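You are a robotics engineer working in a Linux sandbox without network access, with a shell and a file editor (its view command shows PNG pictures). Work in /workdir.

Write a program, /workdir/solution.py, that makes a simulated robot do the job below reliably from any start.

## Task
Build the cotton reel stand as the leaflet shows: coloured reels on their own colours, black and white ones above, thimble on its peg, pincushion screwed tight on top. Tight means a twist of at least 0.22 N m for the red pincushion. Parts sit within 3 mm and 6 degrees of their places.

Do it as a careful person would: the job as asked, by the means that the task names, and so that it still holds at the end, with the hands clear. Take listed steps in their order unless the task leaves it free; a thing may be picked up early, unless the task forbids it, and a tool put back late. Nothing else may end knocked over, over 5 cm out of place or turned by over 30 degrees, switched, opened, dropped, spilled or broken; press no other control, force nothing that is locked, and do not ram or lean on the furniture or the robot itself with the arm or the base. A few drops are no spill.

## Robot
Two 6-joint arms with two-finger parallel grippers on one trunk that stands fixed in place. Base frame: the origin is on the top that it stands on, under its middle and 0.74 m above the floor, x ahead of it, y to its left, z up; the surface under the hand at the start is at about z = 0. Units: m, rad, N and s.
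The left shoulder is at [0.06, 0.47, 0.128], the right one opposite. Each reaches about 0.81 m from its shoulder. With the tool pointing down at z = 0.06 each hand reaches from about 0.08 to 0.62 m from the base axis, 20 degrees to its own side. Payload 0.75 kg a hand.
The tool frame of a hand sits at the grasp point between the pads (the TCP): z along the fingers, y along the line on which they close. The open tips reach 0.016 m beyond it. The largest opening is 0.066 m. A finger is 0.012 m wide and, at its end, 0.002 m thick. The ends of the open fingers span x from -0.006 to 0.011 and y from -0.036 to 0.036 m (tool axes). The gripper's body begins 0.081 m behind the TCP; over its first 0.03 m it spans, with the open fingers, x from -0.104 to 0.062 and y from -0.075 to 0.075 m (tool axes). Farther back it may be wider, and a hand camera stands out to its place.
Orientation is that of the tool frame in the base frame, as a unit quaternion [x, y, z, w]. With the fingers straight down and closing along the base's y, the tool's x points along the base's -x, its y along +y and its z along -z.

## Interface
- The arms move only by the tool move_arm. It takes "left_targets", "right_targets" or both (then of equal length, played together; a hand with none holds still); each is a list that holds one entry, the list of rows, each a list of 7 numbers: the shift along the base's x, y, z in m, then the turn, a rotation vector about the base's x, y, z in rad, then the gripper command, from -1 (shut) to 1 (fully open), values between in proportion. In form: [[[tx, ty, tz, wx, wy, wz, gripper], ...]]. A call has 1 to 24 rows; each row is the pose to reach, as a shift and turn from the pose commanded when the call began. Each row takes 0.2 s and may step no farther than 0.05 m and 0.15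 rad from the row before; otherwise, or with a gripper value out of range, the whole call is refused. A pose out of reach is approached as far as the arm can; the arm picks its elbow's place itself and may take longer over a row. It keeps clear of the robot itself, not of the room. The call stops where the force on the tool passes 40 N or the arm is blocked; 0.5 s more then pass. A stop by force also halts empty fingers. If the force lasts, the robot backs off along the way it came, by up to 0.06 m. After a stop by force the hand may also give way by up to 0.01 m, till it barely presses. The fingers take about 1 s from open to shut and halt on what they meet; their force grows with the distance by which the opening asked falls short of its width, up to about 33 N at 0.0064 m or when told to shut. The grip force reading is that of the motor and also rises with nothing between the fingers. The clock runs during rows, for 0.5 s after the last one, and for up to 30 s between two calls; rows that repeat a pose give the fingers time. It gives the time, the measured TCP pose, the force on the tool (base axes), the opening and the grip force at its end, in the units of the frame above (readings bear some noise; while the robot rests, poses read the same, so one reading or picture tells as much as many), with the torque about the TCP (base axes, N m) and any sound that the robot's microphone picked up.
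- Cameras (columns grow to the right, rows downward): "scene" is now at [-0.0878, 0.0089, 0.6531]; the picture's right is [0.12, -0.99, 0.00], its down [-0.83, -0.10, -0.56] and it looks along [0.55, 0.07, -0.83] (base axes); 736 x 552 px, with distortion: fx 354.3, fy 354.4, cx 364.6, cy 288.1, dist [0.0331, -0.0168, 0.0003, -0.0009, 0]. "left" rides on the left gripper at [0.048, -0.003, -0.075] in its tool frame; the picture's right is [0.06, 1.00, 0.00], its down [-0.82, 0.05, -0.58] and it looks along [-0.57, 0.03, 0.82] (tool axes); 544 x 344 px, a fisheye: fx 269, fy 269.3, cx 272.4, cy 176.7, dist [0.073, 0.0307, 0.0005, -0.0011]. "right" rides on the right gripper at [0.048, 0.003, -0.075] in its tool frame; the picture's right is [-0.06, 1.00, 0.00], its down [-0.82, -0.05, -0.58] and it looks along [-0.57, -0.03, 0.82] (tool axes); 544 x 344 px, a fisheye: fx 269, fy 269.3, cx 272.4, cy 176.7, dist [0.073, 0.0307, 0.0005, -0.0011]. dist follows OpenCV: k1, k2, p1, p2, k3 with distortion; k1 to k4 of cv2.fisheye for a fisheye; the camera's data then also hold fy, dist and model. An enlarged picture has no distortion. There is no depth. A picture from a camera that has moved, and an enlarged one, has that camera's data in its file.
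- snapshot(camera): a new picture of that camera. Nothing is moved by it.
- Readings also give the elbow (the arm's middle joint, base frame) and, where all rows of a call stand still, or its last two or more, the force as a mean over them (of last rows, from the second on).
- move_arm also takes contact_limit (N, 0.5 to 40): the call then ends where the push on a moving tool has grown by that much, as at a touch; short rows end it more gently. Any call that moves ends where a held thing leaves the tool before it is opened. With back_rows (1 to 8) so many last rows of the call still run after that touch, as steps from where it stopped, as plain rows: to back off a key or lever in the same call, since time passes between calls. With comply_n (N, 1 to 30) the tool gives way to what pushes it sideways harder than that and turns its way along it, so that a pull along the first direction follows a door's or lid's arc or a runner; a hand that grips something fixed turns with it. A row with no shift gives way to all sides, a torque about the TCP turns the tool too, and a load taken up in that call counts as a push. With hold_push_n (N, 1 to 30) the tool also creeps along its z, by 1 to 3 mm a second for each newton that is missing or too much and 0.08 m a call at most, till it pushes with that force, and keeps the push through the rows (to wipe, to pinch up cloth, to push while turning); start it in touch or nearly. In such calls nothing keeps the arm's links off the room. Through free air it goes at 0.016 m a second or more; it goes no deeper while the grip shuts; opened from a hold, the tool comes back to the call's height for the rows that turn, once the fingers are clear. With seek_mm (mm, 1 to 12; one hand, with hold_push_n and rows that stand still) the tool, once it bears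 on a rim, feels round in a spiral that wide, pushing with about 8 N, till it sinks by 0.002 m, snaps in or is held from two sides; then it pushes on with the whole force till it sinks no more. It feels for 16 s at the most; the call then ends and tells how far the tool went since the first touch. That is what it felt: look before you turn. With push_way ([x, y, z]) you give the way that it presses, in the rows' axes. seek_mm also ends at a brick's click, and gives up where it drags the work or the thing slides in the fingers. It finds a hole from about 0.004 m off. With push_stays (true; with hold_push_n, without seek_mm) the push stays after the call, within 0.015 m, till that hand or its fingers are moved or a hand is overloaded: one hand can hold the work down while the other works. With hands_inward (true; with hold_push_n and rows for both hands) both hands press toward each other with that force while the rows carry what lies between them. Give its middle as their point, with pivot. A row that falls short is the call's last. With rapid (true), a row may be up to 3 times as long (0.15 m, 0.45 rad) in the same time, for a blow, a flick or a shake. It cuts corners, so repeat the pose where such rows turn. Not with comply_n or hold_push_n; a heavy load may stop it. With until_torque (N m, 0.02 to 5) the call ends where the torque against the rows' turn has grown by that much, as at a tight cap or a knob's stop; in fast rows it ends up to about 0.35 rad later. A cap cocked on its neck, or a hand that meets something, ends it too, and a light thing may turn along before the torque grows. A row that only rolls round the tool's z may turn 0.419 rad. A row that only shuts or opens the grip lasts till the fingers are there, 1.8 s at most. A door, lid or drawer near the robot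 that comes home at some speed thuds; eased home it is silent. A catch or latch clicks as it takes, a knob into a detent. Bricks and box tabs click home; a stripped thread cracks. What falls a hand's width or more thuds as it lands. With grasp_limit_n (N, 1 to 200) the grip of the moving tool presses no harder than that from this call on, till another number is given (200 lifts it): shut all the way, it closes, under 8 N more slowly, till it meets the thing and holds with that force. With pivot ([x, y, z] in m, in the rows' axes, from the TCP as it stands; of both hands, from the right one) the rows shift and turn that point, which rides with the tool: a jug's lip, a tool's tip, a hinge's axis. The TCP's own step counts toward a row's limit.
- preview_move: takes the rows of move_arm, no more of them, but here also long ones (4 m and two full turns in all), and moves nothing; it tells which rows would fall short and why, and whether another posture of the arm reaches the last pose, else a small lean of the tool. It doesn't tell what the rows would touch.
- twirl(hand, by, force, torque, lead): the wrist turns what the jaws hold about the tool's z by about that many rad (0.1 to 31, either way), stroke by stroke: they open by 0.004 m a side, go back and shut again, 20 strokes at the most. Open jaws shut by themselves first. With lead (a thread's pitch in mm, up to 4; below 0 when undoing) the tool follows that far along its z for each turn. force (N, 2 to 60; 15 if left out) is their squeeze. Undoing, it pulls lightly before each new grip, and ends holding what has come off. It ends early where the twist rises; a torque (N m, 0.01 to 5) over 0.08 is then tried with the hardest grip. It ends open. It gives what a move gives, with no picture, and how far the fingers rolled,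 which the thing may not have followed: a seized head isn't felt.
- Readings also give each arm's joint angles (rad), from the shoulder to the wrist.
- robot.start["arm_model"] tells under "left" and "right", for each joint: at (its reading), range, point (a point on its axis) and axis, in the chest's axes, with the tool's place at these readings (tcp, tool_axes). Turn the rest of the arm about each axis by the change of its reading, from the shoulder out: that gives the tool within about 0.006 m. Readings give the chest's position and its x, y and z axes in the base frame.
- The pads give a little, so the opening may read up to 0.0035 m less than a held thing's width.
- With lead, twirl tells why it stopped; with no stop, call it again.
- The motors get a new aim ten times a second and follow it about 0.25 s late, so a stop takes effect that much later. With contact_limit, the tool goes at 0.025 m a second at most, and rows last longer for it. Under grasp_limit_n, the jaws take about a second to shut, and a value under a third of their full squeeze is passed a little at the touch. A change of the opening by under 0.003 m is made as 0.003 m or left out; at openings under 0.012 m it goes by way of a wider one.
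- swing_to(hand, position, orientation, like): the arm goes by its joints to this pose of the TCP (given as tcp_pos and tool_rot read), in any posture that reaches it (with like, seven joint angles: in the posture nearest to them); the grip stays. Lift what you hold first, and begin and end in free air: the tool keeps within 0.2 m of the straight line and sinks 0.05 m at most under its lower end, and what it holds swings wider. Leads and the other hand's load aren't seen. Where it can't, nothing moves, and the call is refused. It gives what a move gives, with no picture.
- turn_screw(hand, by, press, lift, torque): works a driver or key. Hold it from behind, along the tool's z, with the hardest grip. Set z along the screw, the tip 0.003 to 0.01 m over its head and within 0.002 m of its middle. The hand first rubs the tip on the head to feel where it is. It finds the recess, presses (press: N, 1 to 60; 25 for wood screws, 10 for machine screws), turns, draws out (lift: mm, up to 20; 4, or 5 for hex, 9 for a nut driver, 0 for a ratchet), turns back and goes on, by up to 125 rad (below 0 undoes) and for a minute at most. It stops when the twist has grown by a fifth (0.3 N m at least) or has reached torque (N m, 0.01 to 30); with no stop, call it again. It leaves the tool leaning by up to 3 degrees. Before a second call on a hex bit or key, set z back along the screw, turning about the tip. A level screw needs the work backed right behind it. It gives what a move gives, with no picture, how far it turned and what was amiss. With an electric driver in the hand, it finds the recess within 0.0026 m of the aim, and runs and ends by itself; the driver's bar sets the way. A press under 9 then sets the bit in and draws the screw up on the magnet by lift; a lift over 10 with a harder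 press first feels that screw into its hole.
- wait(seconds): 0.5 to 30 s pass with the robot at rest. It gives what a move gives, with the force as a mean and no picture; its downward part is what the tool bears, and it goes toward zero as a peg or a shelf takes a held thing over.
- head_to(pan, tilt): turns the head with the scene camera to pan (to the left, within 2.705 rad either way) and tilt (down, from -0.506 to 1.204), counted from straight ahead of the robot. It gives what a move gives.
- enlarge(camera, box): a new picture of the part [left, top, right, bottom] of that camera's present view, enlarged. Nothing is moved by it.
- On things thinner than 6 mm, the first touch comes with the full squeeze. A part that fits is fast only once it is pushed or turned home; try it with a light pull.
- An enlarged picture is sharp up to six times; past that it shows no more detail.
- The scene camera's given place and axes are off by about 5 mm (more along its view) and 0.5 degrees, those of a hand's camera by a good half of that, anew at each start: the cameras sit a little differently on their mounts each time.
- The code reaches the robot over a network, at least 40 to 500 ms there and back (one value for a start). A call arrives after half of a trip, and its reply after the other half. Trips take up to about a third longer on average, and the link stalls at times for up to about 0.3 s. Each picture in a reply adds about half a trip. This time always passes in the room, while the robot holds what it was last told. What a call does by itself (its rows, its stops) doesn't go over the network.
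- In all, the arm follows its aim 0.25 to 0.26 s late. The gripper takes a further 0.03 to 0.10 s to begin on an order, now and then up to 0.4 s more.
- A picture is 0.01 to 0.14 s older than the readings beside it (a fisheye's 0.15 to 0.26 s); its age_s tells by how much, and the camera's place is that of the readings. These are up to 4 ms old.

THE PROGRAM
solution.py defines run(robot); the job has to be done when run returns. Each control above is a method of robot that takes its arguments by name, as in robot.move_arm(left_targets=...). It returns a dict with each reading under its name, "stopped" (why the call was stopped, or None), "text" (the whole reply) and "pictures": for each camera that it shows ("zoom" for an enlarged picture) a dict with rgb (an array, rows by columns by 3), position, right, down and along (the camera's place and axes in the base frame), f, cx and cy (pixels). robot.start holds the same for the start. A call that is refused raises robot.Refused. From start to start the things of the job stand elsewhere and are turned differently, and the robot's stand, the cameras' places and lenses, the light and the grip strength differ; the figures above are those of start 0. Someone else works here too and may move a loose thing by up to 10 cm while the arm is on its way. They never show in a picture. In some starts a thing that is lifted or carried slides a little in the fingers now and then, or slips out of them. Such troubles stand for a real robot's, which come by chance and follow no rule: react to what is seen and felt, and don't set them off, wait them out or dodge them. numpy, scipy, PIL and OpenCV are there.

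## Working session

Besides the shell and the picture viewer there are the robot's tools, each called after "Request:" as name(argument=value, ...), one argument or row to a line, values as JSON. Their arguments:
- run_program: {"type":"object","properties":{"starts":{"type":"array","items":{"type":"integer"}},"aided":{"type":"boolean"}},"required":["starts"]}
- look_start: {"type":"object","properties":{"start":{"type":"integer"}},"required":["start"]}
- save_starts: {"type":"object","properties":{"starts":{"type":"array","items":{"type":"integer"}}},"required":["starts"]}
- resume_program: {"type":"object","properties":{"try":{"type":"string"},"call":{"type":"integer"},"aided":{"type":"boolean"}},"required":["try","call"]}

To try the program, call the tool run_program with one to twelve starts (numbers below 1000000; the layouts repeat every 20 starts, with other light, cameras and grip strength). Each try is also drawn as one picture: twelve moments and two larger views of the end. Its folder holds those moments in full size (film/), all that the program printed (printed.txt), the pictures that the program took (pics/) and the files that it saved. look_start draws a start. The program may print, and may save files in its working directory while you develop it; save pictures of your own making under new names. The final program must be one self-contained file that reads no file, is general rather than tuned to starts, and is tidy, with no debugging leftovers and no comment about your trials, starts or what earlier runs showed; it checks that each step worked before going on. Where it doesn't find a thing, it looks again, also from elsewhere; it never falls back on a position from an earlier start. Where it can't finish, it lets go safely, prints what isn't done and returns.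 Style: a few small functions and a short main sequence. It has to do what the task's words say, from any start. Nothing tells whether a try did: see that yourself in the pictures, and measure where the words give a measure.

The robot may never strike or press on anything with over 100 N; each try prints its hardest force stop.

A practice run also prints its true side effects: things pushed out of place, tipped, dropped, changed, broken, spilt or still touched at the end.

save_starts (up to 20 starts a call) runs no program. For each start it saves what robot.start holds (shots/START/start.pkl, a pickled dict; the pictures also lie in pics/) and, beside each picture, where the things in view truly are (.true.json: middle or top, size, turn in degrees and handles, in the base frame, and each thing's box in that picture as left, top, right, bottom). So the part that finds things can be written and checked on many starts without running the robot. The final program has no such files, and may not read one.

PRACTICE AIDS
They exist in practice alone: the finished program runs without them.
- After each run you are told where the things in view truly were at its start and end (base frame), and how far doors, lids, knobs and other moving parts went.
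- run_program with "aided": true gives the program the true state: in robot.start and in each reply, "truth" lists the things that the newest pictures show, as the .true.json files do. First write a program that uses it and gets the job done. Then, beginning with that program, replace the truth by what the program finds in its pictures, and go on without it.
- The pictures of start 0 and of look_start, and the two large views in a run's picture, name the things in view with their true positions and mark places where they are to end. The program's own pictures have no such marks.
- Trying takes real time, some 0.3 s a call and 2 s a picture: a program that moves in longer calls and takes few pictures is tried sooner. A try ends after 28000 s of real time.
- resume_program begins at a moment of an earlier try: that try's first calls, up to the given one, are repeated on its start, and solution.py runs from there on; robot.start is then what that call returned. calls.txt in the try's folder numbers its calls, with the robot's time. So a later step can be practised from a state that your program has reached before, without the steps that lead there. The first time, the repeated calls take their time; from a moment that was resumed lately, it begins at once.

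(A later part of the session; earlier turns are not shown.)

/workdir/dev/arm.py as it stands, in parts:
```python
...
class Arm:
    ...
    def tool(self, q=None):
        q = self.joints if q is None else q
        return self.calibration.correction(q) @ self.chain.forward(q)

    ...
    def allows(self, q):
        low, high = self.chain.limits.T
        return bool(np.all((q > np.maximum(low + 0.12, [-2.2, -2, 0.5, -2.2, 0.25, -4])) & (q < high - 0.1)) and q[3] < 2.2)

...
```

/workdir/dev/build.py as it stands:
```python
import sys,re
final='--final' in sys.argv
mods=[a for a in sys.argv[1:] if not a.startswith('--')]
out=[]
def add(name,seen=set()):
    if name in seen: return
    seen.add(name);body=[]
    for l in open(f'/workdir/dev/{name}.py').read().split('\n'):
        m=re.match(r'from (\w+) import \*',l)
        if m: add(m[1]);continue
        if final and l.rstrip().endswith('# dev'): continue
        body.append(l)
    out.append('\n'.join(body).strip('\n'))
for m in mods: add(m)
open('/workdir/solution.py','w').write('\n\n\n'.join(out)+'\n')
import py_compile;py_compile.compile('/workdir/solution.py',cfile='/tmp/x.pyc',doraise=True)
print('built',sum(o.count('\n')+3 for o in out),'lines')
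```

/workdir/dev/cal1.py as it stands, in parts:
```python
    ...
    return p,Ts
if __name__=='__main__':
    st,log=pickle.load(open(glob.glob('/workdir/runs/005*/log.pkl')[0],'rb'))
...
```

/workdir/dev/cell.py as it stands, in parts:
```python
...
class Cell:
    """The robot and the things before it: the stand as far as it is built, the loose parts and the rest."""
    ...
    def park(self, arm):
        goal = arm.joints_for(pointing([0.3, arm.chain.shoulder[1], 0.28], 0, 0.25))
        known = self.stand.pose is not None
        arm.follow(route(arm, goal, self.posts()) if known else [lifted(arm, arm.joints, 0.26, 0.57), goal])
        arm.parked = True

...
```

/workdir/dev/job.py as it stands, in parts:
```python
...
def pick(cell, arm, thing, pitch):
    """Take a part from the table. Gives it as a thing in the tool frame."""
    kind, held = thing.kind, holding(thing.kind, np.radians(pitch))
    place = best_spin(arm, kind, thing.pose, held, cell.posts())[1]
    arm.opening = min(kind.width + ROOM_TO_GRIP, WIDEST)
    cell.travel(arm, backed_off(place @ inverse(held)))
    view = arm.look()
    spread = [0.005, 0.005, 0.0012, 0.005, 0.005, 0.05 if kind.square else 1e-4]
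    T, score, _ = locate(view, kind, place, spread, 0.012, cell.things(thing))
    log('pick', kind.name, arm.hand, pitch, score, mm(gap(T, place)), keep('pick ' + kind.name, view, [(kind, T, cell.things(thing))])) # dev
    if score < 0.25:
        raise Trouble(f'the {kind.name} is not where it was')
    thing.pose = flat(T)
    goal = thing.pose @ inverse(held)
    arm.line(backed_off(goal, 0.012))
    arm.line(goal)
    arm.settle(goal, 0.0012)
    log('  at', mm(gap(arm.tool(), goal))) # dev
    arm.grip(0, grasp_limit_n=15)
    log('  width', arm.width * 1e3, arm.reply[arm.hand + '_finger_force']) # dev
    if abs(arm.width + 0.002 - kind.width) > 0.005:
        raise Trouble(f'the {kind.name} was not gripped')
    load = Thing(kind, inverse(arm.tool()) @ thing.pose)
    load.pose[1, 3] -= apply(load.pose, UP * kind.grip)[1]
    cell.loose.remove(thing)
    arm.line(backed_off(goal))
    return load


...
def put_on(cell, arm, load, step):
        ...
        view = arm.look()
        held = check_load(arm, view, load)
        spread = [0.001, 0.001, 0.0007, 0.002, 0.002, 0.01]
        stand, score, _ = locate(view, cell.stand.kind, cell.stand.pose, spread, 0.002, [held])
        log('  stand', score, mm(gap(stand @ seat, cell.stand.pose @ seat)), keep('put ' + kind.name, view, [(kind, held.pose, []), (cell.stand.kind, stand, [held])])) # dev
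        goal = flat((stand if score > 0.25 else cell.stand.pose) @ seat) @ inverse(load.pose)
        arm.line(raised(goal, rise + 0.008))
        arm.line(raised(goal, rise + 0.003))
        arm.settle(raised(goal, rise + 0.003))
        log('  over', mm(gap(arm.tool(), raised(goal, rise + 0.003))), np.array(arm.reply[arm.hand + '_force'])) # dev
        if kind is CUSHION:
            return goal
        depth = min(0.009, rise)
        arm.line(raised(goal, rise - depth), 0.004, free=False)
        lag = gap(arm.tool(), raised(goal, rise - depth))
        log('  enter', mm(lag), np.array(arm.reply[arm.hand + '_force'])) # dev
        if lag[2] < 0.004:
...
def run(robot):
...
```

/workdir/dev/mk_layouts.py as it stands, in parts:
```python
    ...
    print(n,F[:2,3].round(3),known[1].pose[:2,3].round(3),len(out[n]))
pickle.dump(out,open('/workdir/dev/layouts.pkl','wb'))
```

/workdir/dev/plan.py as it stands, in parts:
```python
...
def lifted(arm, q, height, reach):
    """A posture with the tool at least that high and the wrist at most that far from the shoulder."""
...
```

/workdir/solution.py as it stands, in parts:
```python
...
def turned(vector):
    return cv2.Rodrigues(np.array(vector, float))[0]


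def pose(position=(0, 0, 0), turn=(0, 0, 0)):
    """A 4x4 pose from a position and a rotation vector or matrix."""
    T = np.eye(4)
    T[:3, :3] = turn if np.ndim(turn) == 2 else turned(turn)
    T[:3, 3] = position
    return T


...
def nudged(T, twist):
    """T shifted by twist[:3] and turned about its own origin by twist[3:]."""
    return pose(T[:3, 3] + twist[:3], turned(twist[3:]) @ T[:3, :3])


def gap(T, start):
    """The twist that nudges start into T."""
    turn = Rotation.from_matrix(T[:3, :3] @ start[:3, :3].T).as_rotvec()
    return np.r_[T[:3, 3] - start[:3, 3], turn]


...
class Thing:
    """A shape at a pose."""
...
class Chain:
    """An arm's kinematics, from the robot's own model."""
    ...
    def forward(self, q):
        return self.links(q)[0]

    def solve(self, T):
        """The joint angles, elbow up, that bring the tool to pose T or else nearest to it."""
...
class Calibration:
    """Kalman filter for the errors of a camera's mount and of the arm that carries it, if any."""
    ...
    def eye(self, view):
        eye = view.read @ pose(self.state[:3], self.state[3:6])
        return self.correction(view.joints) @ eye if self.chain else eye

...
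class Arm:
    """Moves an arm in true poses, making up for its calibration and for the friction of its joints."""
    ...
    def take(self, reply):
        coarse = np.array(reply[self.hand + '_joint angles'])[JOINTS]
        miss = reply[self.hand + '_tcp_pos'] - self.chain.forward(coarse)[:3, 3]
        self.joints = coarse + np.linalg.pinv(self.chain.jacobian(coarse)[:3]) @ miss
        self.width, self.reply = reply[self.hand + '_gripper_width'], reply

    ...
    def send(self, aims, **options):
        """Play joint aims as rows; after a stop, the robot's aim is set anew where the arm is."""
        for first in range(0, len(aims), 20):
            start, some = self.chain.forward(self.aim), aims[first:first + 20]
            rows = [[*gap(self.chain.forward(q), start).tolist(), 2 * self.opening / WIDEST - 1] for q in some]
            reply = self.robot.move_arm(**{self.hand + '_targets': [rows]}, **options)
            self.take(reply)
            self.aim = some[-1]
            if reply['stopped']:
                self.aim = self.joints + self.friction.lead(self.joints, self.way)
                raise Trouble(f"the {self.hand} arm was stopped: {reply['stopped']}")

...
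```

```bash
cd /workdir && cat > dev/mock.py <<'EOF'
"""Offline kinematic mock: python3 dev/mock.py layouts... (n+100 = mirrored); uses the built solution.py"""
import sys,os,pickle,time,importlib.util,numpy as np
from scipy.spatial.transform import Rotation
os.makedirs('/tmp/mock',exist_ok=True);os.chdir('/tmp/mock')
L=pickle.load(open('/workdir/dev/layouts.pkl','rb'))
def load():
    spec=importlib.util.spec_from_file_location('S','/workdir/solution.py');S=importlib.util.module_from_spec(spec);spec.loader.exec_module(S);return S
def go(n,verbose=False):
    S=load();st=pickle.load(open(f'/workdir/shots/{n%100}/start.pkl','rb'))
    kinds={k.name:k for k in [S.FOOT,S.LEAFLET]+[s.kind for s in S.STEPS]}
    M=np.diag([1,-1,1,1.]) if n>=100 else np.eye(4)
    things=[S.Thing(kinds[k],M@T@M@(S.pose(turn=[0,0,np.pi]) if n>=100 and k=='foot' else np.eye(4))) for k,T in L[n%100]]
    class R:
        class Refused(Exception): pass
        start=st;rows=0;calls=0
        def __init__(s):
            s.ch={h:S.Chain(st,h) for h in('left','right')};s.q={h:np.array(st[h+'_joint angles'])[S.JOINTS] for h in s.ch};s.w={h:.066 for h in s.ch};s.next=0.03
        def reply(s):
            r={'stopped':None,'time_s':s.rows*.2+s.calls*.7,'text':''}
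            for h,c in s.ch.items():
                r[h+'_joint angles']=np.insert(s.q[h],2,0);r[h+'_tcp_pos']=c.forward(s.q[h])[:3,3];r[h+'_gripper_width']=s.w[h];r[h+'_force']=np.zeros(3);r[h+'_torque']=np.zeros(3);r[h+'_finger_force']=0
            return r
        def move_arm(s,**k):
            s.calls+=1
            for h,c in s.ch.items():
                rows=k.get(h+'_targets')
                if not rows: continue
                rows=np.array(rows[0]);d=np.diff(np.r_[np.zeros((1,7)),rows],axis=0);s.rows+=len(rows)
                assert len(rows)<=24 and np.linalg.norm(d[:,:3],axis=1).max()<=.05,d
                Rs=[np.eye(3)]+[S.turned(r[3:6]) for r in rows]
                assert max(Rotation.from_matrix(b@a.T).magnitude() for a,b in zip(Rs,Rs[1:]))<=.15
                T=S.nudged(c.forward(s.q[h]),rows[-1,:6]);s.q[h]=c.solve(T)
                e=np.linalg.norm(S.gap(c.forward(s.q[h]),T))
                if e>1e-3: print('   out of reach',h,e)
                o=(rows[-1,6]+1)/2*.066;s.w[h]=o if o>.001 else s.next
            return s.reply()
        def twirl(s,**k): return s.reply()
        def wait(s,**k): return s.reply()
    r=R()
    class V:
        covers=[];eye=np.eye(4);joints=None
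    S.keep=lambda *a:''
    S.log=(lambda *a:print(*a)) if verbose else (lambda *a: print('  ',*a) if a[0] in('TROUBLE',) else None)
    S.locate=lambda view,shape,prior,*a,**k:(prior,.7,np.eye(6)*1e6)
    S.Arm.look=lambda self:V()
    S.Cell.watch_stand=lambda *a:None
    S.Calibration.update=lambda *a:None
    S.Calibration.slopes=lambda s,*a:np.zeros((6,len(s.state)))
    def survey(self,ks):
        for a in self.arms:
            if not a.parked: self.park(a)
        if self.stand.pose is None: self.stand.pose=things[0].pose;self.others=things[1:2];self.loose=things[2:]
        self.bare=lambda *a:True
    S.Cell.survey=survey
    trace=[];pick=S.pick
    def pick2(cell,arm,thing,pitch,*a,**k):
        r.next=thing.kind.width-.002;trace.append('%s:%s%d'%(thing.kind.name[:3],arm.hand[0],pitch));return pick(cell,arm,thing,pitch,*a,**k)
    S.pick=pick2
    t=time.process_time();S.run(r)
    print(n,'cpu %.0f'%(time.process_time()-t),'robot %.0f'%r.reply()['time_s'],'calls',r.calls,*trace,flush=True)
    return S
if __name__=='__main__':
    for a in sys.argv[1:]:
        if a!='-v': go(int(a),'-v' in sys.argv)
EOF
sed -i 's/arm.settle(goal, 0.0012)/arm.settle(goal, PAD, 0.0012)/; s/arm.settle(raised(goal, rise + 0.003))/arm.settle(raised(goal, rise + 0.003), load.pose[:3, 3], 0.0006)/' dev/job.py && python3 dev/build.py job && (python3 dev/mock.py 0 1 2 3 4 & python3 dev/mock.py 5 6 7 8 9; wait)
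```

```text
built 1199 lines
   out of reach left 0.0012493713101137296
   out of reach right 0.0012700912613891977
   out of reach left 0.0012638348639404681
   out of reach left 0.001207258543610675
   out of reach left 0.0012174876587674045
   out of reach left 0.001272784379668157
   out of reach left 0.001282641713099765
   out of reach left 0.0012760877238784047
   out of reach left 0.0012545654822464284
   out of reach left 0.0012678375410587624
   out of reach left 0.001249100045708937
   out of reach right 0.001268960467598461
   out of reach right 0.001251492805020085
   out of reach right 0.0012667850483446361
   out of reach right 0.0012499299391734507
   out of reach right 0.00126821393464496
   out of reach right 0.0012701689917058497
   out of reach left 0.0012731125670737001
   out of reach left 0.0012773271894488958
   out of reach left 0.0012777092804870183
   out of reach left 0.001277762406067341
   out of reach left 0.0012777631581824417
   out of reach left 0.0012725039716634473
   out of reach left 0.00126496791009461
   out of reach left 0.0012656278446778585
   out of reach left 0.0012657589035879983
   out of reach left 0.001266803957192855
   out of reach left 0.0012673793679219766
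   out of reach left 0.0012673716291110094
   out of reach left 0.0012648809634831738
   out of reach left 0.0012490340727568377
   out of reach right 0.0012557861790668306
   out of reach right 0.0012558231165616012
   out of reach right 0.0012625713557425987
   out of reach right 0.001263624965450145
   out of reach right 0.0012627434774452558
   out of reach right 0.0012632989805381404
   out of reach right 0.0012628374523470205
   out of reach right 0.0012628831756458139
   out of reach right 0.0012564481950049684
   out of reach right 0.0012658273382617716
   out of reach right 0.0012656938901700378
   out of reach right 0.0012658290067926229
   out of reach right 0.0012657986203534828
   out of reach right 0.0012672044215360757
   out of reach right 0.001267220901877086
   out of reach right 0.0012672116446078294
   out of reach right 0.001265638983187336
   out of reach right 0.0012701883402034034
   out of reach left 0.001269664420059924
   out of reach left 0.0012769965316715938
   out of reach left 0.001278242831481121
   out of reach left 0.0012782404845996323
   out of reach left 0.001269095006710217
   out of reach left 0.00125580560880577
   out of reach left 0.0012564782157665196
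   out of reach left 0.0012567465508544083
   out of reach left 0.0012570648107029098
   out of reach left 0.0012581852882474704
   out of reach left 0.00126006060786451
   out of reach left 0.0012600632227654173
   out of reach left 0.0012558424035080883
   out of reach left 0.001268317426091567
   out of reach left 0.001273362014741867
   out of reach left 0.0012743978142912824
   out of reach left 0.0012743960072019082
   out of reach left 0.0012679515351436221
   out of reach left 0.0012640780723818927
   out of reach left 0.0012643886356508147
   out of reach left 0.0012648943361758076
   out of reach left 0.0012662213299816404
   out of reach left 0.0012685665457589472
   out of reach left 0.001268574084779536
   out of reach left 0.0012633819053393823
   out of reach left 0.00124773168010954
   out of reach left 0.0012477220233065027
   out of reach right 0.0012678256128652308
   out of reach right 0.0012681961096495096
   out of reach right 0.0012683831594548613
   out of reach right 0.0012684233287338466
   out of reach right 0.0012684107975975962
   out of reach right 0.0012676427563409324
   out of reach right 0.0012517099124617428
   out of reach right 0.0012532111339340801
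   out of reach right 0.001253283749078477
   out of reach right 0.001253666091043483
   out of reach right 0.0012544464421892438
   out of reach right 0.0012544655242071557
   out of reach right 0.001252754884973708
   out of reach right 0.0012703572933825433
   out of reach left 0.0012714145088822805
   out of reach left 0.0012747173792973254
   out of reach left 0.001275326391625113
   out of reach left 0.0012753273441988553
   out of reach left 0.0012702091482021992
   out of reach left 0.0012757361261586382
   out of reach left 0.001275697899201184
   out of reach left 0.0012761741205754922
   out of reach left 0.001277066455128251
   out of reach left 0.0012789762800865748
   out of reach left 0.0012789789736186298
   out of reach left 0.001275191026444421
   out of reach left 0.0012672981543005103
   out of reach left 0.001273885099803715
   out of reach left 0.0012745955886218612
   out of reach left 0.0012745917239314088
   out of reach left 0.001268475036029713
   out of reach left 0.0012652309216734411
   out of reach left 0.001265752472922785
   out of reach left 0.0012660573836688449
   out of reach left 0.001267017025000261
   out of reach left 0.0012687974864323316
   out of reach left 0.0012687920275916925
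   out of reach left 0.0012652318770328432
   out of reach left 0.0012666200564023162
   out of reach left 0.0012725932535488746
   out of reach left 0.001273470282237844
   out of reach left 0.0012734634296071145
   out of reach left 0.0012663613837782452
   out of reach left 0.0012733833427117742
   out of reach left 0.001273115820621366
   out of reach left 0.0012735401973198346
   out of reach left 0.0012745179325865707
   out of reach left 0.0012765706082125915
   out of reach left 0.0012765707014759766
   out of reach left 0.0012726584486656841
   out of reach left 0.001272684619050066
   out of reach left 0.0012764587693869821
   out of reach left 0.001276942542357486
   out of reach left 0.0012769471901506338
   out of reach left 0.0012719397636370585
   out of reach left 0.0012772202675729847
   out of reach left 0.0012774636864241885
   out of reach left 0.001277972502001734
   out of reach left 0.0012789323837993942
   out of reach left 0.0012809351592382744
   out of reach left 0.0012809374836722407
   out of reach left 0.0012771496612126179
   out of reach left 0.0012450565929032333
   out of reach right 0.0012679715661410352
   out of reach right 0.001267850456791475
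   out of reach right 0.001268002401390682
   out of reach right 0.0012679815308517246
   out of reach right 0.0012678596499892131
   out of reach right 0.0012680211693507498
   out of reach right 0.0012679415923489688
   out of reach right 0.001268012275910978
   out of reach right 0.0012679676094037558
   out of reach right 0.0012679864009239043
   out of reach right 0.0012679694579363682
   out of reach right 0.0012678969269882038
   out of reach right 0.001268369598994152
   out of reach right 0.0012716910487139878
   out of reach right 0.0012724903408574107
   out of reach right 0.0012725155684281545
   out of reach right 0.001269334432631704
   out of reach right 0.0012710491770720946
   out of reach right 0.0012717588703047861
   out of reach right 0.0012718264394418444
   out of reach right 0.0012718256021835993
   out of reach right 0.0012710258405446554
   out of reach right 0.0012702084352862685
   out of reach left 0.0012705066638759213
   out of reach left 0.0012727695214257374
   out of reach left 0.001273388881740358
   out of reach left 0.0012733901064349716
   out of reach left 0.0012674139109708348
   out of reach left 0.0012631646467743468
   out of reach left 0.0012641666603326576
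   out of reach left 0.0012649068182853408
   out of reach left 0.0012665462473024811
   out of reach left 0.0012751441089433892
   out of reach left 0.0012751479674138176
   out of reach left 0.001263311505609427
   out of reach left 0.001246415193230061
   out of reach right 0.0012724821329100086
   out of reach right 0.0012762248404064687
   out of reach right 0.0012767409827530798
   out of reach right 0.0012767747554986917
   out of reach right 0.0012707465777935189
   out of reach right 0.0012675842291614535
   out of reach right 0.0012672910166727541
   out of reach right 0.0012673696863499248
   out of reach right 0.0012672698059225697
   out of reach right 0.0012671910390249577
   out of reach right 0.0012671758247959756
   out of reach right 0.0012672978985786125
   out of reach right 0.001270213776787503
   out of reach left 0.0012710890855034806
   out of reach left 0.001275292734441654
   out of reach left 0.0010727083704502283
   out of reach right 0.00103286789052883
   out of reach left 0.0010425747377916
   out of reach left 0.0011240860662105213
   out of reach left 0.0010086829937626409
   out of reach left 0.001020577242073804
   out of reach left 0.001012534383327695
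   out of reach left 0.0010185428611185255
   out of reach left 0.0010745287150818045
   out of reach left 0.0010325518348563295
   out of reach left 0.0010729577862302817
   out of reach right 0.0010309159030388623
   out of reach right 0.0010165483603119588
   out of reach right 0.0011561595012305652
   out of reach right 0.0010272379668646002
   out of reach right 0.0010331890617515666
   out of reach left 0.001028603477035014
   out of reach left 0.0010232250344548528
   out of reach left 0.001022702056414467
   out of reach left 0.0010225852186560777
   out of reach left 0.0010227306949221013
   out of reach left 0.001022591563545609
   out of reach left 0.0010225790981019534
   out of reach left 0.001028767836777446
   out of reach left 0.0010275483890381052
   out of reach left 0.0010269593070105884
   out of reach left 0.001026174657226518
   out of reach left 0.0010248025416256582
   out of reach left 0.0010236504547112082
   out of reach left 0.001023604178120502
   out of reach left 0.0010279847369097225
   out of reach left 0.0010738024993642784
   out of reach right 0.0010444258108101665
   out of reach right 0.001049183651966237
   out of reach right 0.0010505328256376644
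   out of reach right 0.0010507033097616211
   out of reach right 0.0010507738669400149
   out of reach right 0.001051000015990292
   out of reach right 0.0010428457358437459
   out of reach right 0.0010472050755709165
   out of reach right 0.001048579520574826
   out of reach right 0.0010481237748358862
   out of reach right 0.0010489194563617888
   out of reach right 0.0010542842180074582
   out of reach right 0.0010545590483100012
   out of reach right 0.0010547014313239558
   out of reach right 0.0010495731602981797
   out of reach right 0.0010323649579638706
   out of reach left 0.0010073824035916562
   out of reach left 0.0010122451036151876
   out of reach left 0.00105938772375932
   out of reach left 0.0010573356526742586
   out of reach left 0.001055802890191355
   out of reach left 0.00105214372086013
   out of reach left 0.0010450755212937535
   out of reach left 0.0010449449145156077
   out of reach left 0.0010592584010513718
   out of reach left 0.0010321078547555099
   out of reach left 0.0010320983904900615
   out of reach left 0.001021813300800241
   out of reach left 0.0010211541537982296
   out of reach left 0.0010211549007150933
   out of reach left 0.0010310958755803575
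   out of reach left 0.001027149615718437
   out of reach left 0.0010215672312929621
   out of reach left 0.0010212312987294425
   out of reach left 0.0010211985232257469
   out of reach left 0.0010280803662120078
   out of reach left 0.0010745221606194056
   out of reach right 0.0010384150913437028
   out of reach right 0.0010361196184486656
   out of reach right 0.001035912820951835
   out of reach right 0.0010359952258421126
   out of reach right 0.0010375615604553733
   out of reach right 0.0010294526107504733
   out of reach right 0.0010300901626912138
   out of reach right 0.0010293183822044636
   out of reach right 0.001029440141813221
   out of reach right 0.0010284123253405562
   out of reach right 0.0010284676452342566
   out of reach right 0.0010301826355939565
   out of reach right 0.0010000315682676172
   out of reach right 0.0010023004109893255
   out of reach right 0.001036108477869475
   out of reach left 0.0010280451664616027
   out of reach left 0.0010236510891476274
   out of reach left 0.0010231146741297083
   out of reach left 0.0010231159543062096
   out of reach left 0.0010283382956119797
   out of reach left 0.0010305756191938764
   out of reach left 0.0010290443196685835
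   out of reach left 0.0010285565267377844
   out of reach left 0.0010272779130108681
   out of reach left 0.0010250904069965634
   out of reach left 0.0010251005026880291
   out of reach left 0.0010300998697028772
   out of reach left 0.001026894727394588
   out of reach left 0.0010228881333067597
   out of reach left 0.0010224697762990123
   out of reach left 0.0010224810129484587
   out of reach left 0.0010277368149719949
   out of reach left 0.001033295543626107
   out of reach left 0.0010336940855777811
   out of reach left 0.00103290312546773
   out of reach left 0.001032865158302849
   out of reach left 0.0010313102862070883
   out of reach left 0.0010280594373686806
   out of reach left 0.0010280139021474843
   out of reach left 0.0010343977537861768
   out of reach left 0.0010371098264831925
   out of reach left 0.0010232320382555146
   out of reach left 0.0010221249334336612
   out of reach left 0.001022128226633387
   out of reach left 0.0010354679944646564
   out of reach left 0.0010290663115348592
   out of reach left 0.0010315217390617585
   out of reach left 0.0010304315379305955
   out of reach left 0.0010284334916830409
   out of reach left 0.0010244067988536374
   out of reach left 0.0010243369915473581
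   out of reach left 0.001032075962591475
   out of reach left 0.0010323650752789254
   out of reach left 0.0010261775202563188
   out of reach left 0.0010255881575699974
   out of reach left 0.0010255856678575593
   out of reach left 0.0010310101231588093
   out of reach left 0.0010330061230229045
   out of reach left 0.001034112220558964
   out of reach left 0.0010330776634496263
   out of reach left 0.0010306348667175527
   out of reach left 0.0010256449368140567
   out of reach left 0.0010255491372749585
   out of reach left 0.0010348756240943385
   out of reach left 0.001076867956409872
   out of reach right 0.001033755793558351
   out of reach right 0.0010311880232555142
   out of reach right 0.0010299305275902984
   out of reach right 0.0010300188806970012
   out of reach right 0.0010325158407987678
   out of reach right 0.0010549216703191237
   out of reach right 0.0010541300968255468
   out of reach right 0.0010543204017610548
   out of reach right 0.0010546440309456666
   out of reach right 0.0010551731886021445
   out of reach right 0.001055283840044341
   out of reach right 0.001055304451987052
   out of reach right 0.0010037774053002187
   out of reach right 0.0010030091537435106
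   out of reach right 0.0010353358468901596
   out of reach left 0.0010299099653145265
   out of reach left 0.001026330080916785
   out of reach left 0.001025949788789068
   out of reach left 0.001025961972173974
   out of reach left 0.001030330020486615
   out of reach left 0.0010954060780354153
   out of reach left 0.0010937527769699928
   out of reach left 0.0010934382060220757
   out of reach left 0.0010900402243910665
< truncated lines 350-1999 >
....001108153880861303
   out of reach right 0.001071240401319871
   out of reach right 0.0010732107459468585
   out of reach right 0.00107430007460811
   out of reach right 0.0010769974811472875
   out of reach right 0.001088557438926955
   out of reach right 0.0010885637411500292
   out of reach right 0.0010710318030857336
   out of reach right 0.0010651867125975906
   out of reach left 0.0011868766325928552
   out of reach left 0.0011970717335572914
   out of reach left 0.001200215927212945
   out of reach left 0.0011991060942030626
   out of reach left 0.0011990983584223517
   out of reach left 0.0011953566732770791
   out of reach left 0.0011752127845393878
   out of reach left 0.0011706349005246729
   out of reach left 0.0011718936246180802
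   out of reach left 0.0011737975820973667
   out of reach left 0.0011777373551700274
   out of reach left 0.0011777905294450364
   out of reach left 0.0011694864916254766
   out of reach left 0.0011899369686579715
   out of reach left 0.0012108725171399574
   out of reach left 0.0012145458660224738
   out of reach left 0.0012145943563732905
   out of reach left 0.0011928162170742214
   out of reach left 0.0011344429246262552
   out of reach left 0.0011410878483893126
   out of reach left 0.00114231183273959
   out of reach left 0.0011452555249757837
   out of reach left 0.0011500404231878634
   out of reach left 0.0011500912260836004
   out of reach left 0.0011390419845575361
   out of reach left 0.0011895362249851672
   out of reach left 0.0012060339103609906
   out of reach left 0.0012088540405964484
   out of reach left 0.0012088986984537498
   out of reach left 0.001188760277738504
   out of reach left 0.0011641011270857613
   out of reach left 0.0011638226488083403
   out of reach left 0.0011648256107915104
   out of reach left 0.0011669917931662133
   out of reach left 0.0011714978574475941
   out of reach left 0.0011715541919654735
   out of reach left 0.0011625110461892147
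   out of reach left 0.0011449388291764366
   out of reach right 0.0011177912058261818
   out of reach right 0.0011248839674214421
   out of reach right 0.001126343595367995
   out of reach right 0.001126351068580396
   out of reach right 0.0011136563010757199
   out of reach right 0.0010855465190459613
   out of reach right 0.0010872408962054757
   out of reach right 0.0010882742812396626
   out of reach right 0.0010906738407360536
   out of reach right 0.0010955420944926547
   out of reach right 0.001095549235079058
   out of reach right 0.0010854963535701424
   out of reach right 0.0010647976917498988
   out of reach left 0.0011961582437102953
   out of reach left 0.0012028950844654692
   out of reach left 0.0012042115926339785
   out of reach left 0.0012042629987156566
   out of reach left 0.0011948346120647924
   out of reach left 0.001164598993574932
   out of reach left 0.0011646044091579324
   out of reach left 0.0011654297598207009
   out of reach left 0.0011678529579736813
   out of reach left 0.0011702525241689967
   out of reach left 0.0011703128545086337
   out of reach left 0.0011628729976655796
   out of reach left 0.0011435914257600553
   out of reach right 0.001095667242313492
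   out of reach right 0.0011031559873353794
   out of reach right 0.0011049355966101582
   out of reach right 0.0011049375580431387
   out of reach right 0.0010909915544679409
   out of reach right 0.0010453063621045386
   out of reach right 0.0010482532440702179
   out of reach right 0.001049573826451765
4 cpu 15 robot 521 calls 252 thi:r20 lon:r28 yel:r20 gre:l20 gre:r20 tea:r20 blu:l20 pur:l20 pin:l20 red:l20 ora:r20 tie:r20 sho:r20 bla:l36 whi:l28 bla:l20 whi:r20 was:l28 pin:r8
   out of reach left 0.0013111546797965252
   out of reach right 0.0011348792079157552
   out of reach left 0.001310805015169813
   out of reach left 0.0013296349706875329
   out of reach left 0.0013045795201217353
   out of reach left 0.0012268174401659736
   out of reach left 0.0013097129628308972
   out of reach left 0.001311628821351048
   out of reach right 0.0011477794023411114
   out of reach right 0.0012326177117888677
   out of reach right 0.0012481625044651536
   out of reach right 0.001148343832884088
   out of reach right 0.001186156774118715
   out of reach right 0.0011641121151607444
   out of reach right 0.0011424513740049753
   out of reach right 0.0011499223602772527
   out of reach right 0.0011515512541310498
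   out of reach right 0.0011530049065737067
   out of reach right 0.0011529533715458477
   out of reach right 0.0011533049040703598
   out of reach right 0.0011530552640557031
   out of reach right 0.0011532635440000493
   out of reach right 0.0011532572630309028
   out of reach right 0.0011508631534152232
   out of reach right 0.0011579125800957667
   out of reach right 0.0011577409447451992
   out of reach right 0.001158062936448524
   out of reach right 0.0011583804383376512
   out of reach right 0.0011586687940704046
   out of reach right 0.0011586632541233603
   out of reach right 0.001157461165949434
   out of reach right 0.001156499235050462
   out of reach right 0.0011574176698252148
   out of reach right 0.0011572277695887387
   out of reach right 0.0011572349706675854
   out of reach right 0.0011550630061799418
   out of reach right 0.0011502797749061854
   out of reach right 0.001151387681840931
   out of reach right 0.001151689789465342
   out of reach right 0.0011523221327424027
   out of reach right 0.0011599831655827314
   out of reach right 0.0011600066126936843
   out of reach right 0.0011600304292692584
   out of reach right 0.001151883348862782
   out of reach right 0.0011554588036549421
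   out of reach right 0.001158117915730794
   out of reach right 0.0011578078312767758
   out of reach right 0.0011578044119391184
   out of reach right 0.0011552078754533922
   out of reach right 0.0011464029666859463
   out of reach right 0.0011472994860759638
   out of reach right 0.0011473055092780817
   out of reach right 0.0011478603999992287
   out of reach right 0.001148566142029006
   out of reach right 0.001148569346378217
   out of reach right 0.0011470107830419442
   out of reach right 0.0011412658037299552
   out of reach right 0.0011435784795059654
   out of reach right 0.0011438926768082523
   out of reach right 0.0011439078987772948
   out of reach right 0.001140908163789374
   out of reach right 0.0011700842743936671
   out of reach right 0.0011676891453421211
   out of reach right 0.0011681103665130048
   out of reach right 0.0011685370176429068
   out of reach right 0.00116999673988467
   out of reach right 0.001169998542790477
   out of reach right 0.0011676130980983988
   out of reach right 0.001147809600420052
   out of reach right 0.0011521783295588427
   out of reach right 0.0011519581996828436
   out of reach right 0.0011519526920240786
   out of reach right 0.0011486710851949598
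   out of reach right 0.0012485014104224818
   out of reach right 0.0012450966947069534
   out of reach right 0.0012457777724118903
   out of reach right 0.0012469796133398347
   out of reach right 0.0012495406821167118
   out of reach right 0.0012495577947501787
   out of reach right 0.001244968806612758
   out of reach right 0.0011311086861391646
   out of reach left 0.0013120649387525617
   out of reach left 0.0013118897400697495
   out of reach left 0.0013117488260861842
   out of reach left 0.0013121499858241164
   out of reach left 0.001311825918703418
   out of reach left 0.0013121894403726304
   out of reach left 0.0013122140270877718
   out of reach left 0.0013118942542927467
   out of reach left 0.0013060442169943935
   out of reach left 0.001306532789405129
   out of reach left 0.0013060674175623716
   out of reach left 0.0013062682404870651
   out of reach left 0.001306014643612793
   out of reach left 0.0013060290903059248
   out of reach left 0.001306523129748042
   out of reach left 0.0013036578894586586
   out of reach left 0.0013030919013521003
   out of reach left 0.001303071118316465
   out of reach left 0.001303089542670045
   out of reach left 0.001304710416377665
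   out of reach left 0.0013094708146668666
   out of reach left 0.0013088272603102365
   out of reach left 0.001309080451630171
   out of reach left 0.0013088163384451337
   out of reach left 0.0013088277988373795
   out of reach left 0.0013088457980707836
   out of reach left 0.0013089936336137364
   out of reach left 0.0012766441104907775
   out of reach left 0.0012784511656885426
   out of reach left 0.0012789091703427336
   out of reach left 0.0012789020386342056
   out of reach left 0.0012795768236547789
   out of reach left 0.001317293695710707
   out of reach left 0.0013146648722474421
   out of reach left 0.0013148251145040227
   out of reach left 0.0013146162841798244
   out of reach left 0.0013148430341366456
   out of reach left 0.0013148663736954039
   out of reach left 0.001314900980185795
   out of reach left 0.0013076615668730144
   out of reach left 0.0013079905477022412
   out of reach left 0.0013077818701863193
   out of reach left 0.0013078058647307852
   out of reach left 0.0013085409837315057
   out of reach left 0.001302411599860272
   out of reach left 0.001303490299393239
   out of reach left 0.0013030924613238457
   out of reach left 0.0013032598745859676
   out of reach left 0.0013029292557107564
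   out of reach left 0.0013029418249320033
   out of reach left 0.0013035498616375976
   out of reach left 0.0013132001112825704
   out of reach left 0.0013132239816483903
   out of reach right 0.0011450235613470474
   out of reach right 0.0011481965071467506
   out of reach right 0.0011486203744908445
   out of reach right 0.0011486319892728635
   out of reach right 0.0011457821137646745
   out of reach right 0.0011547455055775115
   out of reach right 0.001153331678848527
   out of reach right 0.0011534962898879656
   out of reach right 0.0011539335893431789
   out of reach right 0.0011548514796203791
   out of reach right 0.0011548448537257185
   out of reach right 0.0011534896327806182
   out of reach right 0.0011612223155646004
   out of reach right 0.00117608415505829
   out of reach right 0.0011771651431881694
   out of reach right 0.0011773239568903164
   out of reach right 0.0011599101135513167
   out of reach right 0.0011968033343320874
   out of reach right 0.0011839093440492573
   out of reach right 0.0011854064298401344
   out of reach right 0.001186395952208705
   out of reach right 0.0011930636702204862
   out of reach right 0.001193059383239633
   out of reach right 0.001185073917700801
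   out of reach right 0.001151937502579627
   out of reach right 0.0011564240876135662
   out of reach right 0.0011557103324603113
   out of reach right 0.0011557048492880724
   out of reach right 0.0011523070484329109
   out of reach right 0.0011476473002959486
   out of reach right 0.0011481345771319643
   out of reach right 0.0011484689429357032
   out of reach right 0.001149277679312125
   out of reach right 0.0011527366231098637
   out of reach right 0.0011527341720187691
   out of reach right 0.0011478648166494217
   out of reach right 0.001134026969725864
   out of reach left 0.001322756377563787
   out of reach left 0.0013230565571553628
   out of reach left 0.0013223439861997067
   out of reach left 0.0013224088616120627
   out of reach left 0.0013182439660360948
   out of reach left 0.0013269470870599276
   out of reach left 0.0013288628786198011
   out of reach left 0.001328643491590674
   out of reach left 0.0013291178179490437
   out of reach left 0.001329810106825901
   out of reach left 0.001329841228117508
   out of reach left 0.0013291502985973854
   out of reach left 0.0013083153344629601
   out of reach right 0.001146281738994665
   out of reach right 0.0011501586919463764
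   out of reach right 0.0011503105010293552
   out of reach right 0.0011503090683708927
   out of reach right 0.0011466750467637554
   out of reach right 0.0011455222461911705
   out of reach right 0.0011454621132046374
   out of reach right 0.0011456421582152533
   out of reach right 0.0011459203185240879
   out of reach right 0.0011464868255228573
   out of reach right 0.0011482518138651978
   out of reach right 0.001148252609695306
   out of reach right 0.0011445540666794264
   out of reach right 0.0011338640371201649
   out of reach left 0.0012976016353143693
   out of reach left 0.0012994883724250137
   out of reach left 0.0012995651894360536
   out of reach left 0.0012995744682395634
   out of reach left 0.001301044545752232
   out of reach left 0.001316191748258957
   out of reach left 0.0013135088217765913
   out of reach left 0.0013138034346915177
   out of reach left 0.0013136396715474246
   out of reach left 0.0013137611281504558
   out of reach left 0.0013136254627281047
   out of reach left 0.0013136447152026069
   out of reach left 0.0013139115653309239
   out of reach left 0.0013027648251194032
   out of reach left 0.00130298893107661
   out of reach left 0.001303245585284245
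   out of reach left 0.0013032632696741606
   out of reach left 0.0013051592834966766
   out of reach left 0.0013131108725278533
   out of reach left 0.0013119866784644827
   out of reach left 0.0013119000304910823
   out of reach left 0.0013119256102045568
   out of reach left 0.0013118327226520736
   out of reach left 0.0013120042797501676
   out of reach right 0.001145144079872276
   out of reach right 0.0011486221264460778
   out of reach right 0.0011484272257424857
   out of reach right 0.0011484302904926124
   out of reach right 0.0011460729928024103
   out of reach right 0.0011523605036715104
   out of reach right 0.0011504180762418595
   out of reach right 0.0011509112560861739
   out of reach right 0.001151456081994051
   out of reach right 0.0011528451266735462
   out of reach right 0.0011528415897778172
   out of reach right 0.0011502841559825308
   out of reach right 0.0011461127171051586
   out of reach right 0.0011491048577380591
   out of reach right 0.0011493478934459845
   out of reach right 0.001149348810536836
   out of reach right 0.0011473979869430463
   out of reach right 0.0011500668839889239
   out of reach right 0.0011488900192300371
   out of reach right 0.0011494056189014017
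   out of reach right 0.0011500669088097893
   out of reach right 0.001150820954370181
   out of reach right 0.0011508198255361355
   out of reach right 0.001148456230008498
   out of reach right 0.0011359456554160018
   out of reach right 0.001142353308033269
   out of reach right 0.0011429394489492364
   out of reach right 0.0011428372283985163
   out of reach right 0.0011428468945035661
   out of reach right 0.0011378192556325824
   out of reach right 0.0011363189555824796
   out of reach right 0.001136322354422167
   out of reach right 0.001136090947500267
   out of reach right 0.0011363365693667826
   out of reach right 0.0011364108715285941
9 cpu 16 robot 516 calls 257 thi:r20 lon:r36 yel:r20 gre:r20 tea:r20 blu:l20 pur:l20 pin:l20 red:l20 ora:r20 tie:r10 sho:r20 bla:l36 whi:r10 bla:l20 whi:l20 whi:r20 was:r20 pin:r0
```

```bash
cd /workdir && python3 - <<'EOF'
p='/workdir/dev/mock.py';s=open(p).read()
s=s.replace("s.q[h]=c.solve(T)\n","s.q[h]=c.solve(T);s.q[h]=2*s.q[h]-c.solve(c.forward(s.q[h]))\n").replace("if e>1e-3","if e>3e-3")
open(p,'w').write(s)
EOF
(python3 dev/mock.py 0 1 2 3 4 & python3 dev/mock.py 5 6 7 8 9; wait) 2>&1 | cut -c1-260 | head -30
```

```text
5 cpu 17 robot 570 calls 274 thi:l20 lon:r36 yel:l10 gre:l10 tea:r28 blu:l20 pur:l20 pin:l20 red:l20 ora:r20 tie:r10 tie:l10 sho:r28 bla:l20 whi:l20 bla:l20 whi:r20 was:l20 pin:r0 pin:l8
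   TROUBLE the pincushion cannot be brought to its place
the pincushion cannot be brought to its place
0 cpu 19 robot 538 calls 258 thi:l20 lon:r36 yel:l28 gre:l20 gre:r20 tea:r28 blu:l20 pur:l20 pin:l20 red:l20 ora:r20 tie:r10 tie:l20 sho:r28 bla:l20 whi:l20 bla:l20 whi:r20 was:l20
1 cpu 15 robot 510 calls 248 thi:l20 lon:l36 yel:r20 gre:r28 tea:r20 blu:r10 pur:l20 pin:l20 red:l20 ora:r20 tie:r10 sho:r20 bla:r20 whi:l20 bla:l20 whi:r20 was:l20 pin:r4
6 cpu 17 robot 542 calls 258 thi:l20 lon:r28 yel:l44 gre:r28 tea:r20 blu:l20 pur:l20 pin:l20 red:l20 ora:r20 tie:r20 sho:r20 bla:l20 whi:l20 bla:l20 whi:r20 was:l20 pin:r8
2 cpu 18 robot 560 calls 267 thi:l20 lon:r36 yel:l20 gre:l20 tea:r36 blu:r20 pur:l20 pin:l20 red:l10 ora:r20 tie:r20 sho:l20 bla:l20 whi:l20 bla:r20 whi:r20 was:l20 pin:r0 pin:l8
7 cpu 17 robot 544 calls 260 thi:l20 lon:r28 yel:l20 gre:r20 tea:r20 blu:l20 pur:l20 pin:l20 red:l20 ora:r20 tie:r20 sho:l20 bla:l20 whi:l28 bla:l20 whi:l20 was:l20 pin:r0 pin:l0
   TROUBLE there is no clear way for the left arm
there is no clear way for the left arm
3 cpu 5 robot 153 calls 68 thi:l20 lon:r28 yel:l10 gre:l44
8 cpu 15 robot 532 calls 259 thi:l20 lon:r28 yel:r20 gre:l20 gre:r20 tea:r20 blu:l20 pur:l20 pin:l20 red:l20 ora:r20 tie:r10 sho:r20 bla:r20 whi:l20 bla:l20 whi:r20 was:l28 pin:r0
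4 cpu 14 robot 522 calls 256 thi:r20 lon:r28 yel:r20 gre:l20 gre:r20 tea:r20 blu:l20 pur:l20 pin:l20 red:l20 ora:r20 tie:r20 sho:r20 bla:l36 whi:l28 bla:l20 whi:r20 was:l28 pin:r8
9 cpu 16 robot 512 calls 254 thi:r20 lon:r36 yel:r20 gre:r20 tea:r20 blu:l20 pur:l20 pin:l20 red:l20 ora:r20 tie:r10 sho:r20 bla:l36 whi:r10 bla:l20 whi:l20 whi:r20 was:r20 pin:r0
```

```bash
cd /workdir && cat > /tmp/d1.py <<'EOF'
import sys;sys.path.insert(0,'/workdir/dev')
import mock,numpy as np
np.set_printoptions(precision=3,suppress=True,linewidth=200)
ld=mock.load
def load():
    S=ld();r=S.route
    def route(arm,goal,posts,load=None,margin=.02):
        try: return r(arm,goal,posts,load,margin)
        except S.Trouble:
            print('start',arm.joints,arm.tool()[:3,3],'goal',goal,arm.tool(goal)[:3,3],load and load.kind.name, arm.chain.limits.T)
            for h in (0,.13,.21,.29):
                print(h,[ (S.lifted(arm,q,h,.585),arm.allows(S.lifted(arm,q,h,.585))) for q in (arm.joints,goal)])
            raise
    S.route=route;return S
mock.load=load;mock.go(3)
EOF
python3 /tmp/d1.py 2>&1 | cut -c1-300 | head -20
```

```text
start [ 1.121  0.929  0.518 -0.013  1.525  0.07 ] [ 0.327 -0.076  0.1  ] goal [ 0.524  0.375  1.68  -0.186  1.832  2.902] [0.335 0.352 0.102] None [[-3.054 -1.815  0.035 -3.054 -1.833 -3.054]
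 [ 3.054  1.222  3.107  3.054  2.199  3.054]]
0 [(array([ 1.121,  0.821,  0.722, -0.013,  1.428,  0.072]), True), (array([ 0.525,  0.376,  1.679, -0.186,  1.833,  2.903]), True)]
0.13 [(array([ 1.121,  0.767,  0.722, -0.013,  1.482,  0.072]), True), (array([ 0.525,  0.336,  1.639, -0.191,  1.912,  2.887]), True)]
0.21 [(array([ 1.121,  0.617,  0.722, -0.013,  1.632,  0.07 ]), True), (array([ 0.525,  0.261,  1.473, -0.215,  2.148,  2.833]), False)]
0.29 [(array([ 1.121,  0.454,  0.722, -0.014,  1.795,  0.067]), True), (array([ 0.525,  0.252,  1.218, -0.269,  2.404,  2.75 ]), False)]
   TROUBLE there is no clear way for the left arm
there is no clear way for the left arm
3 cpu 4 robot 153 calls 68 thi:l20 lon:r28 yel:l10 gre:l44
```

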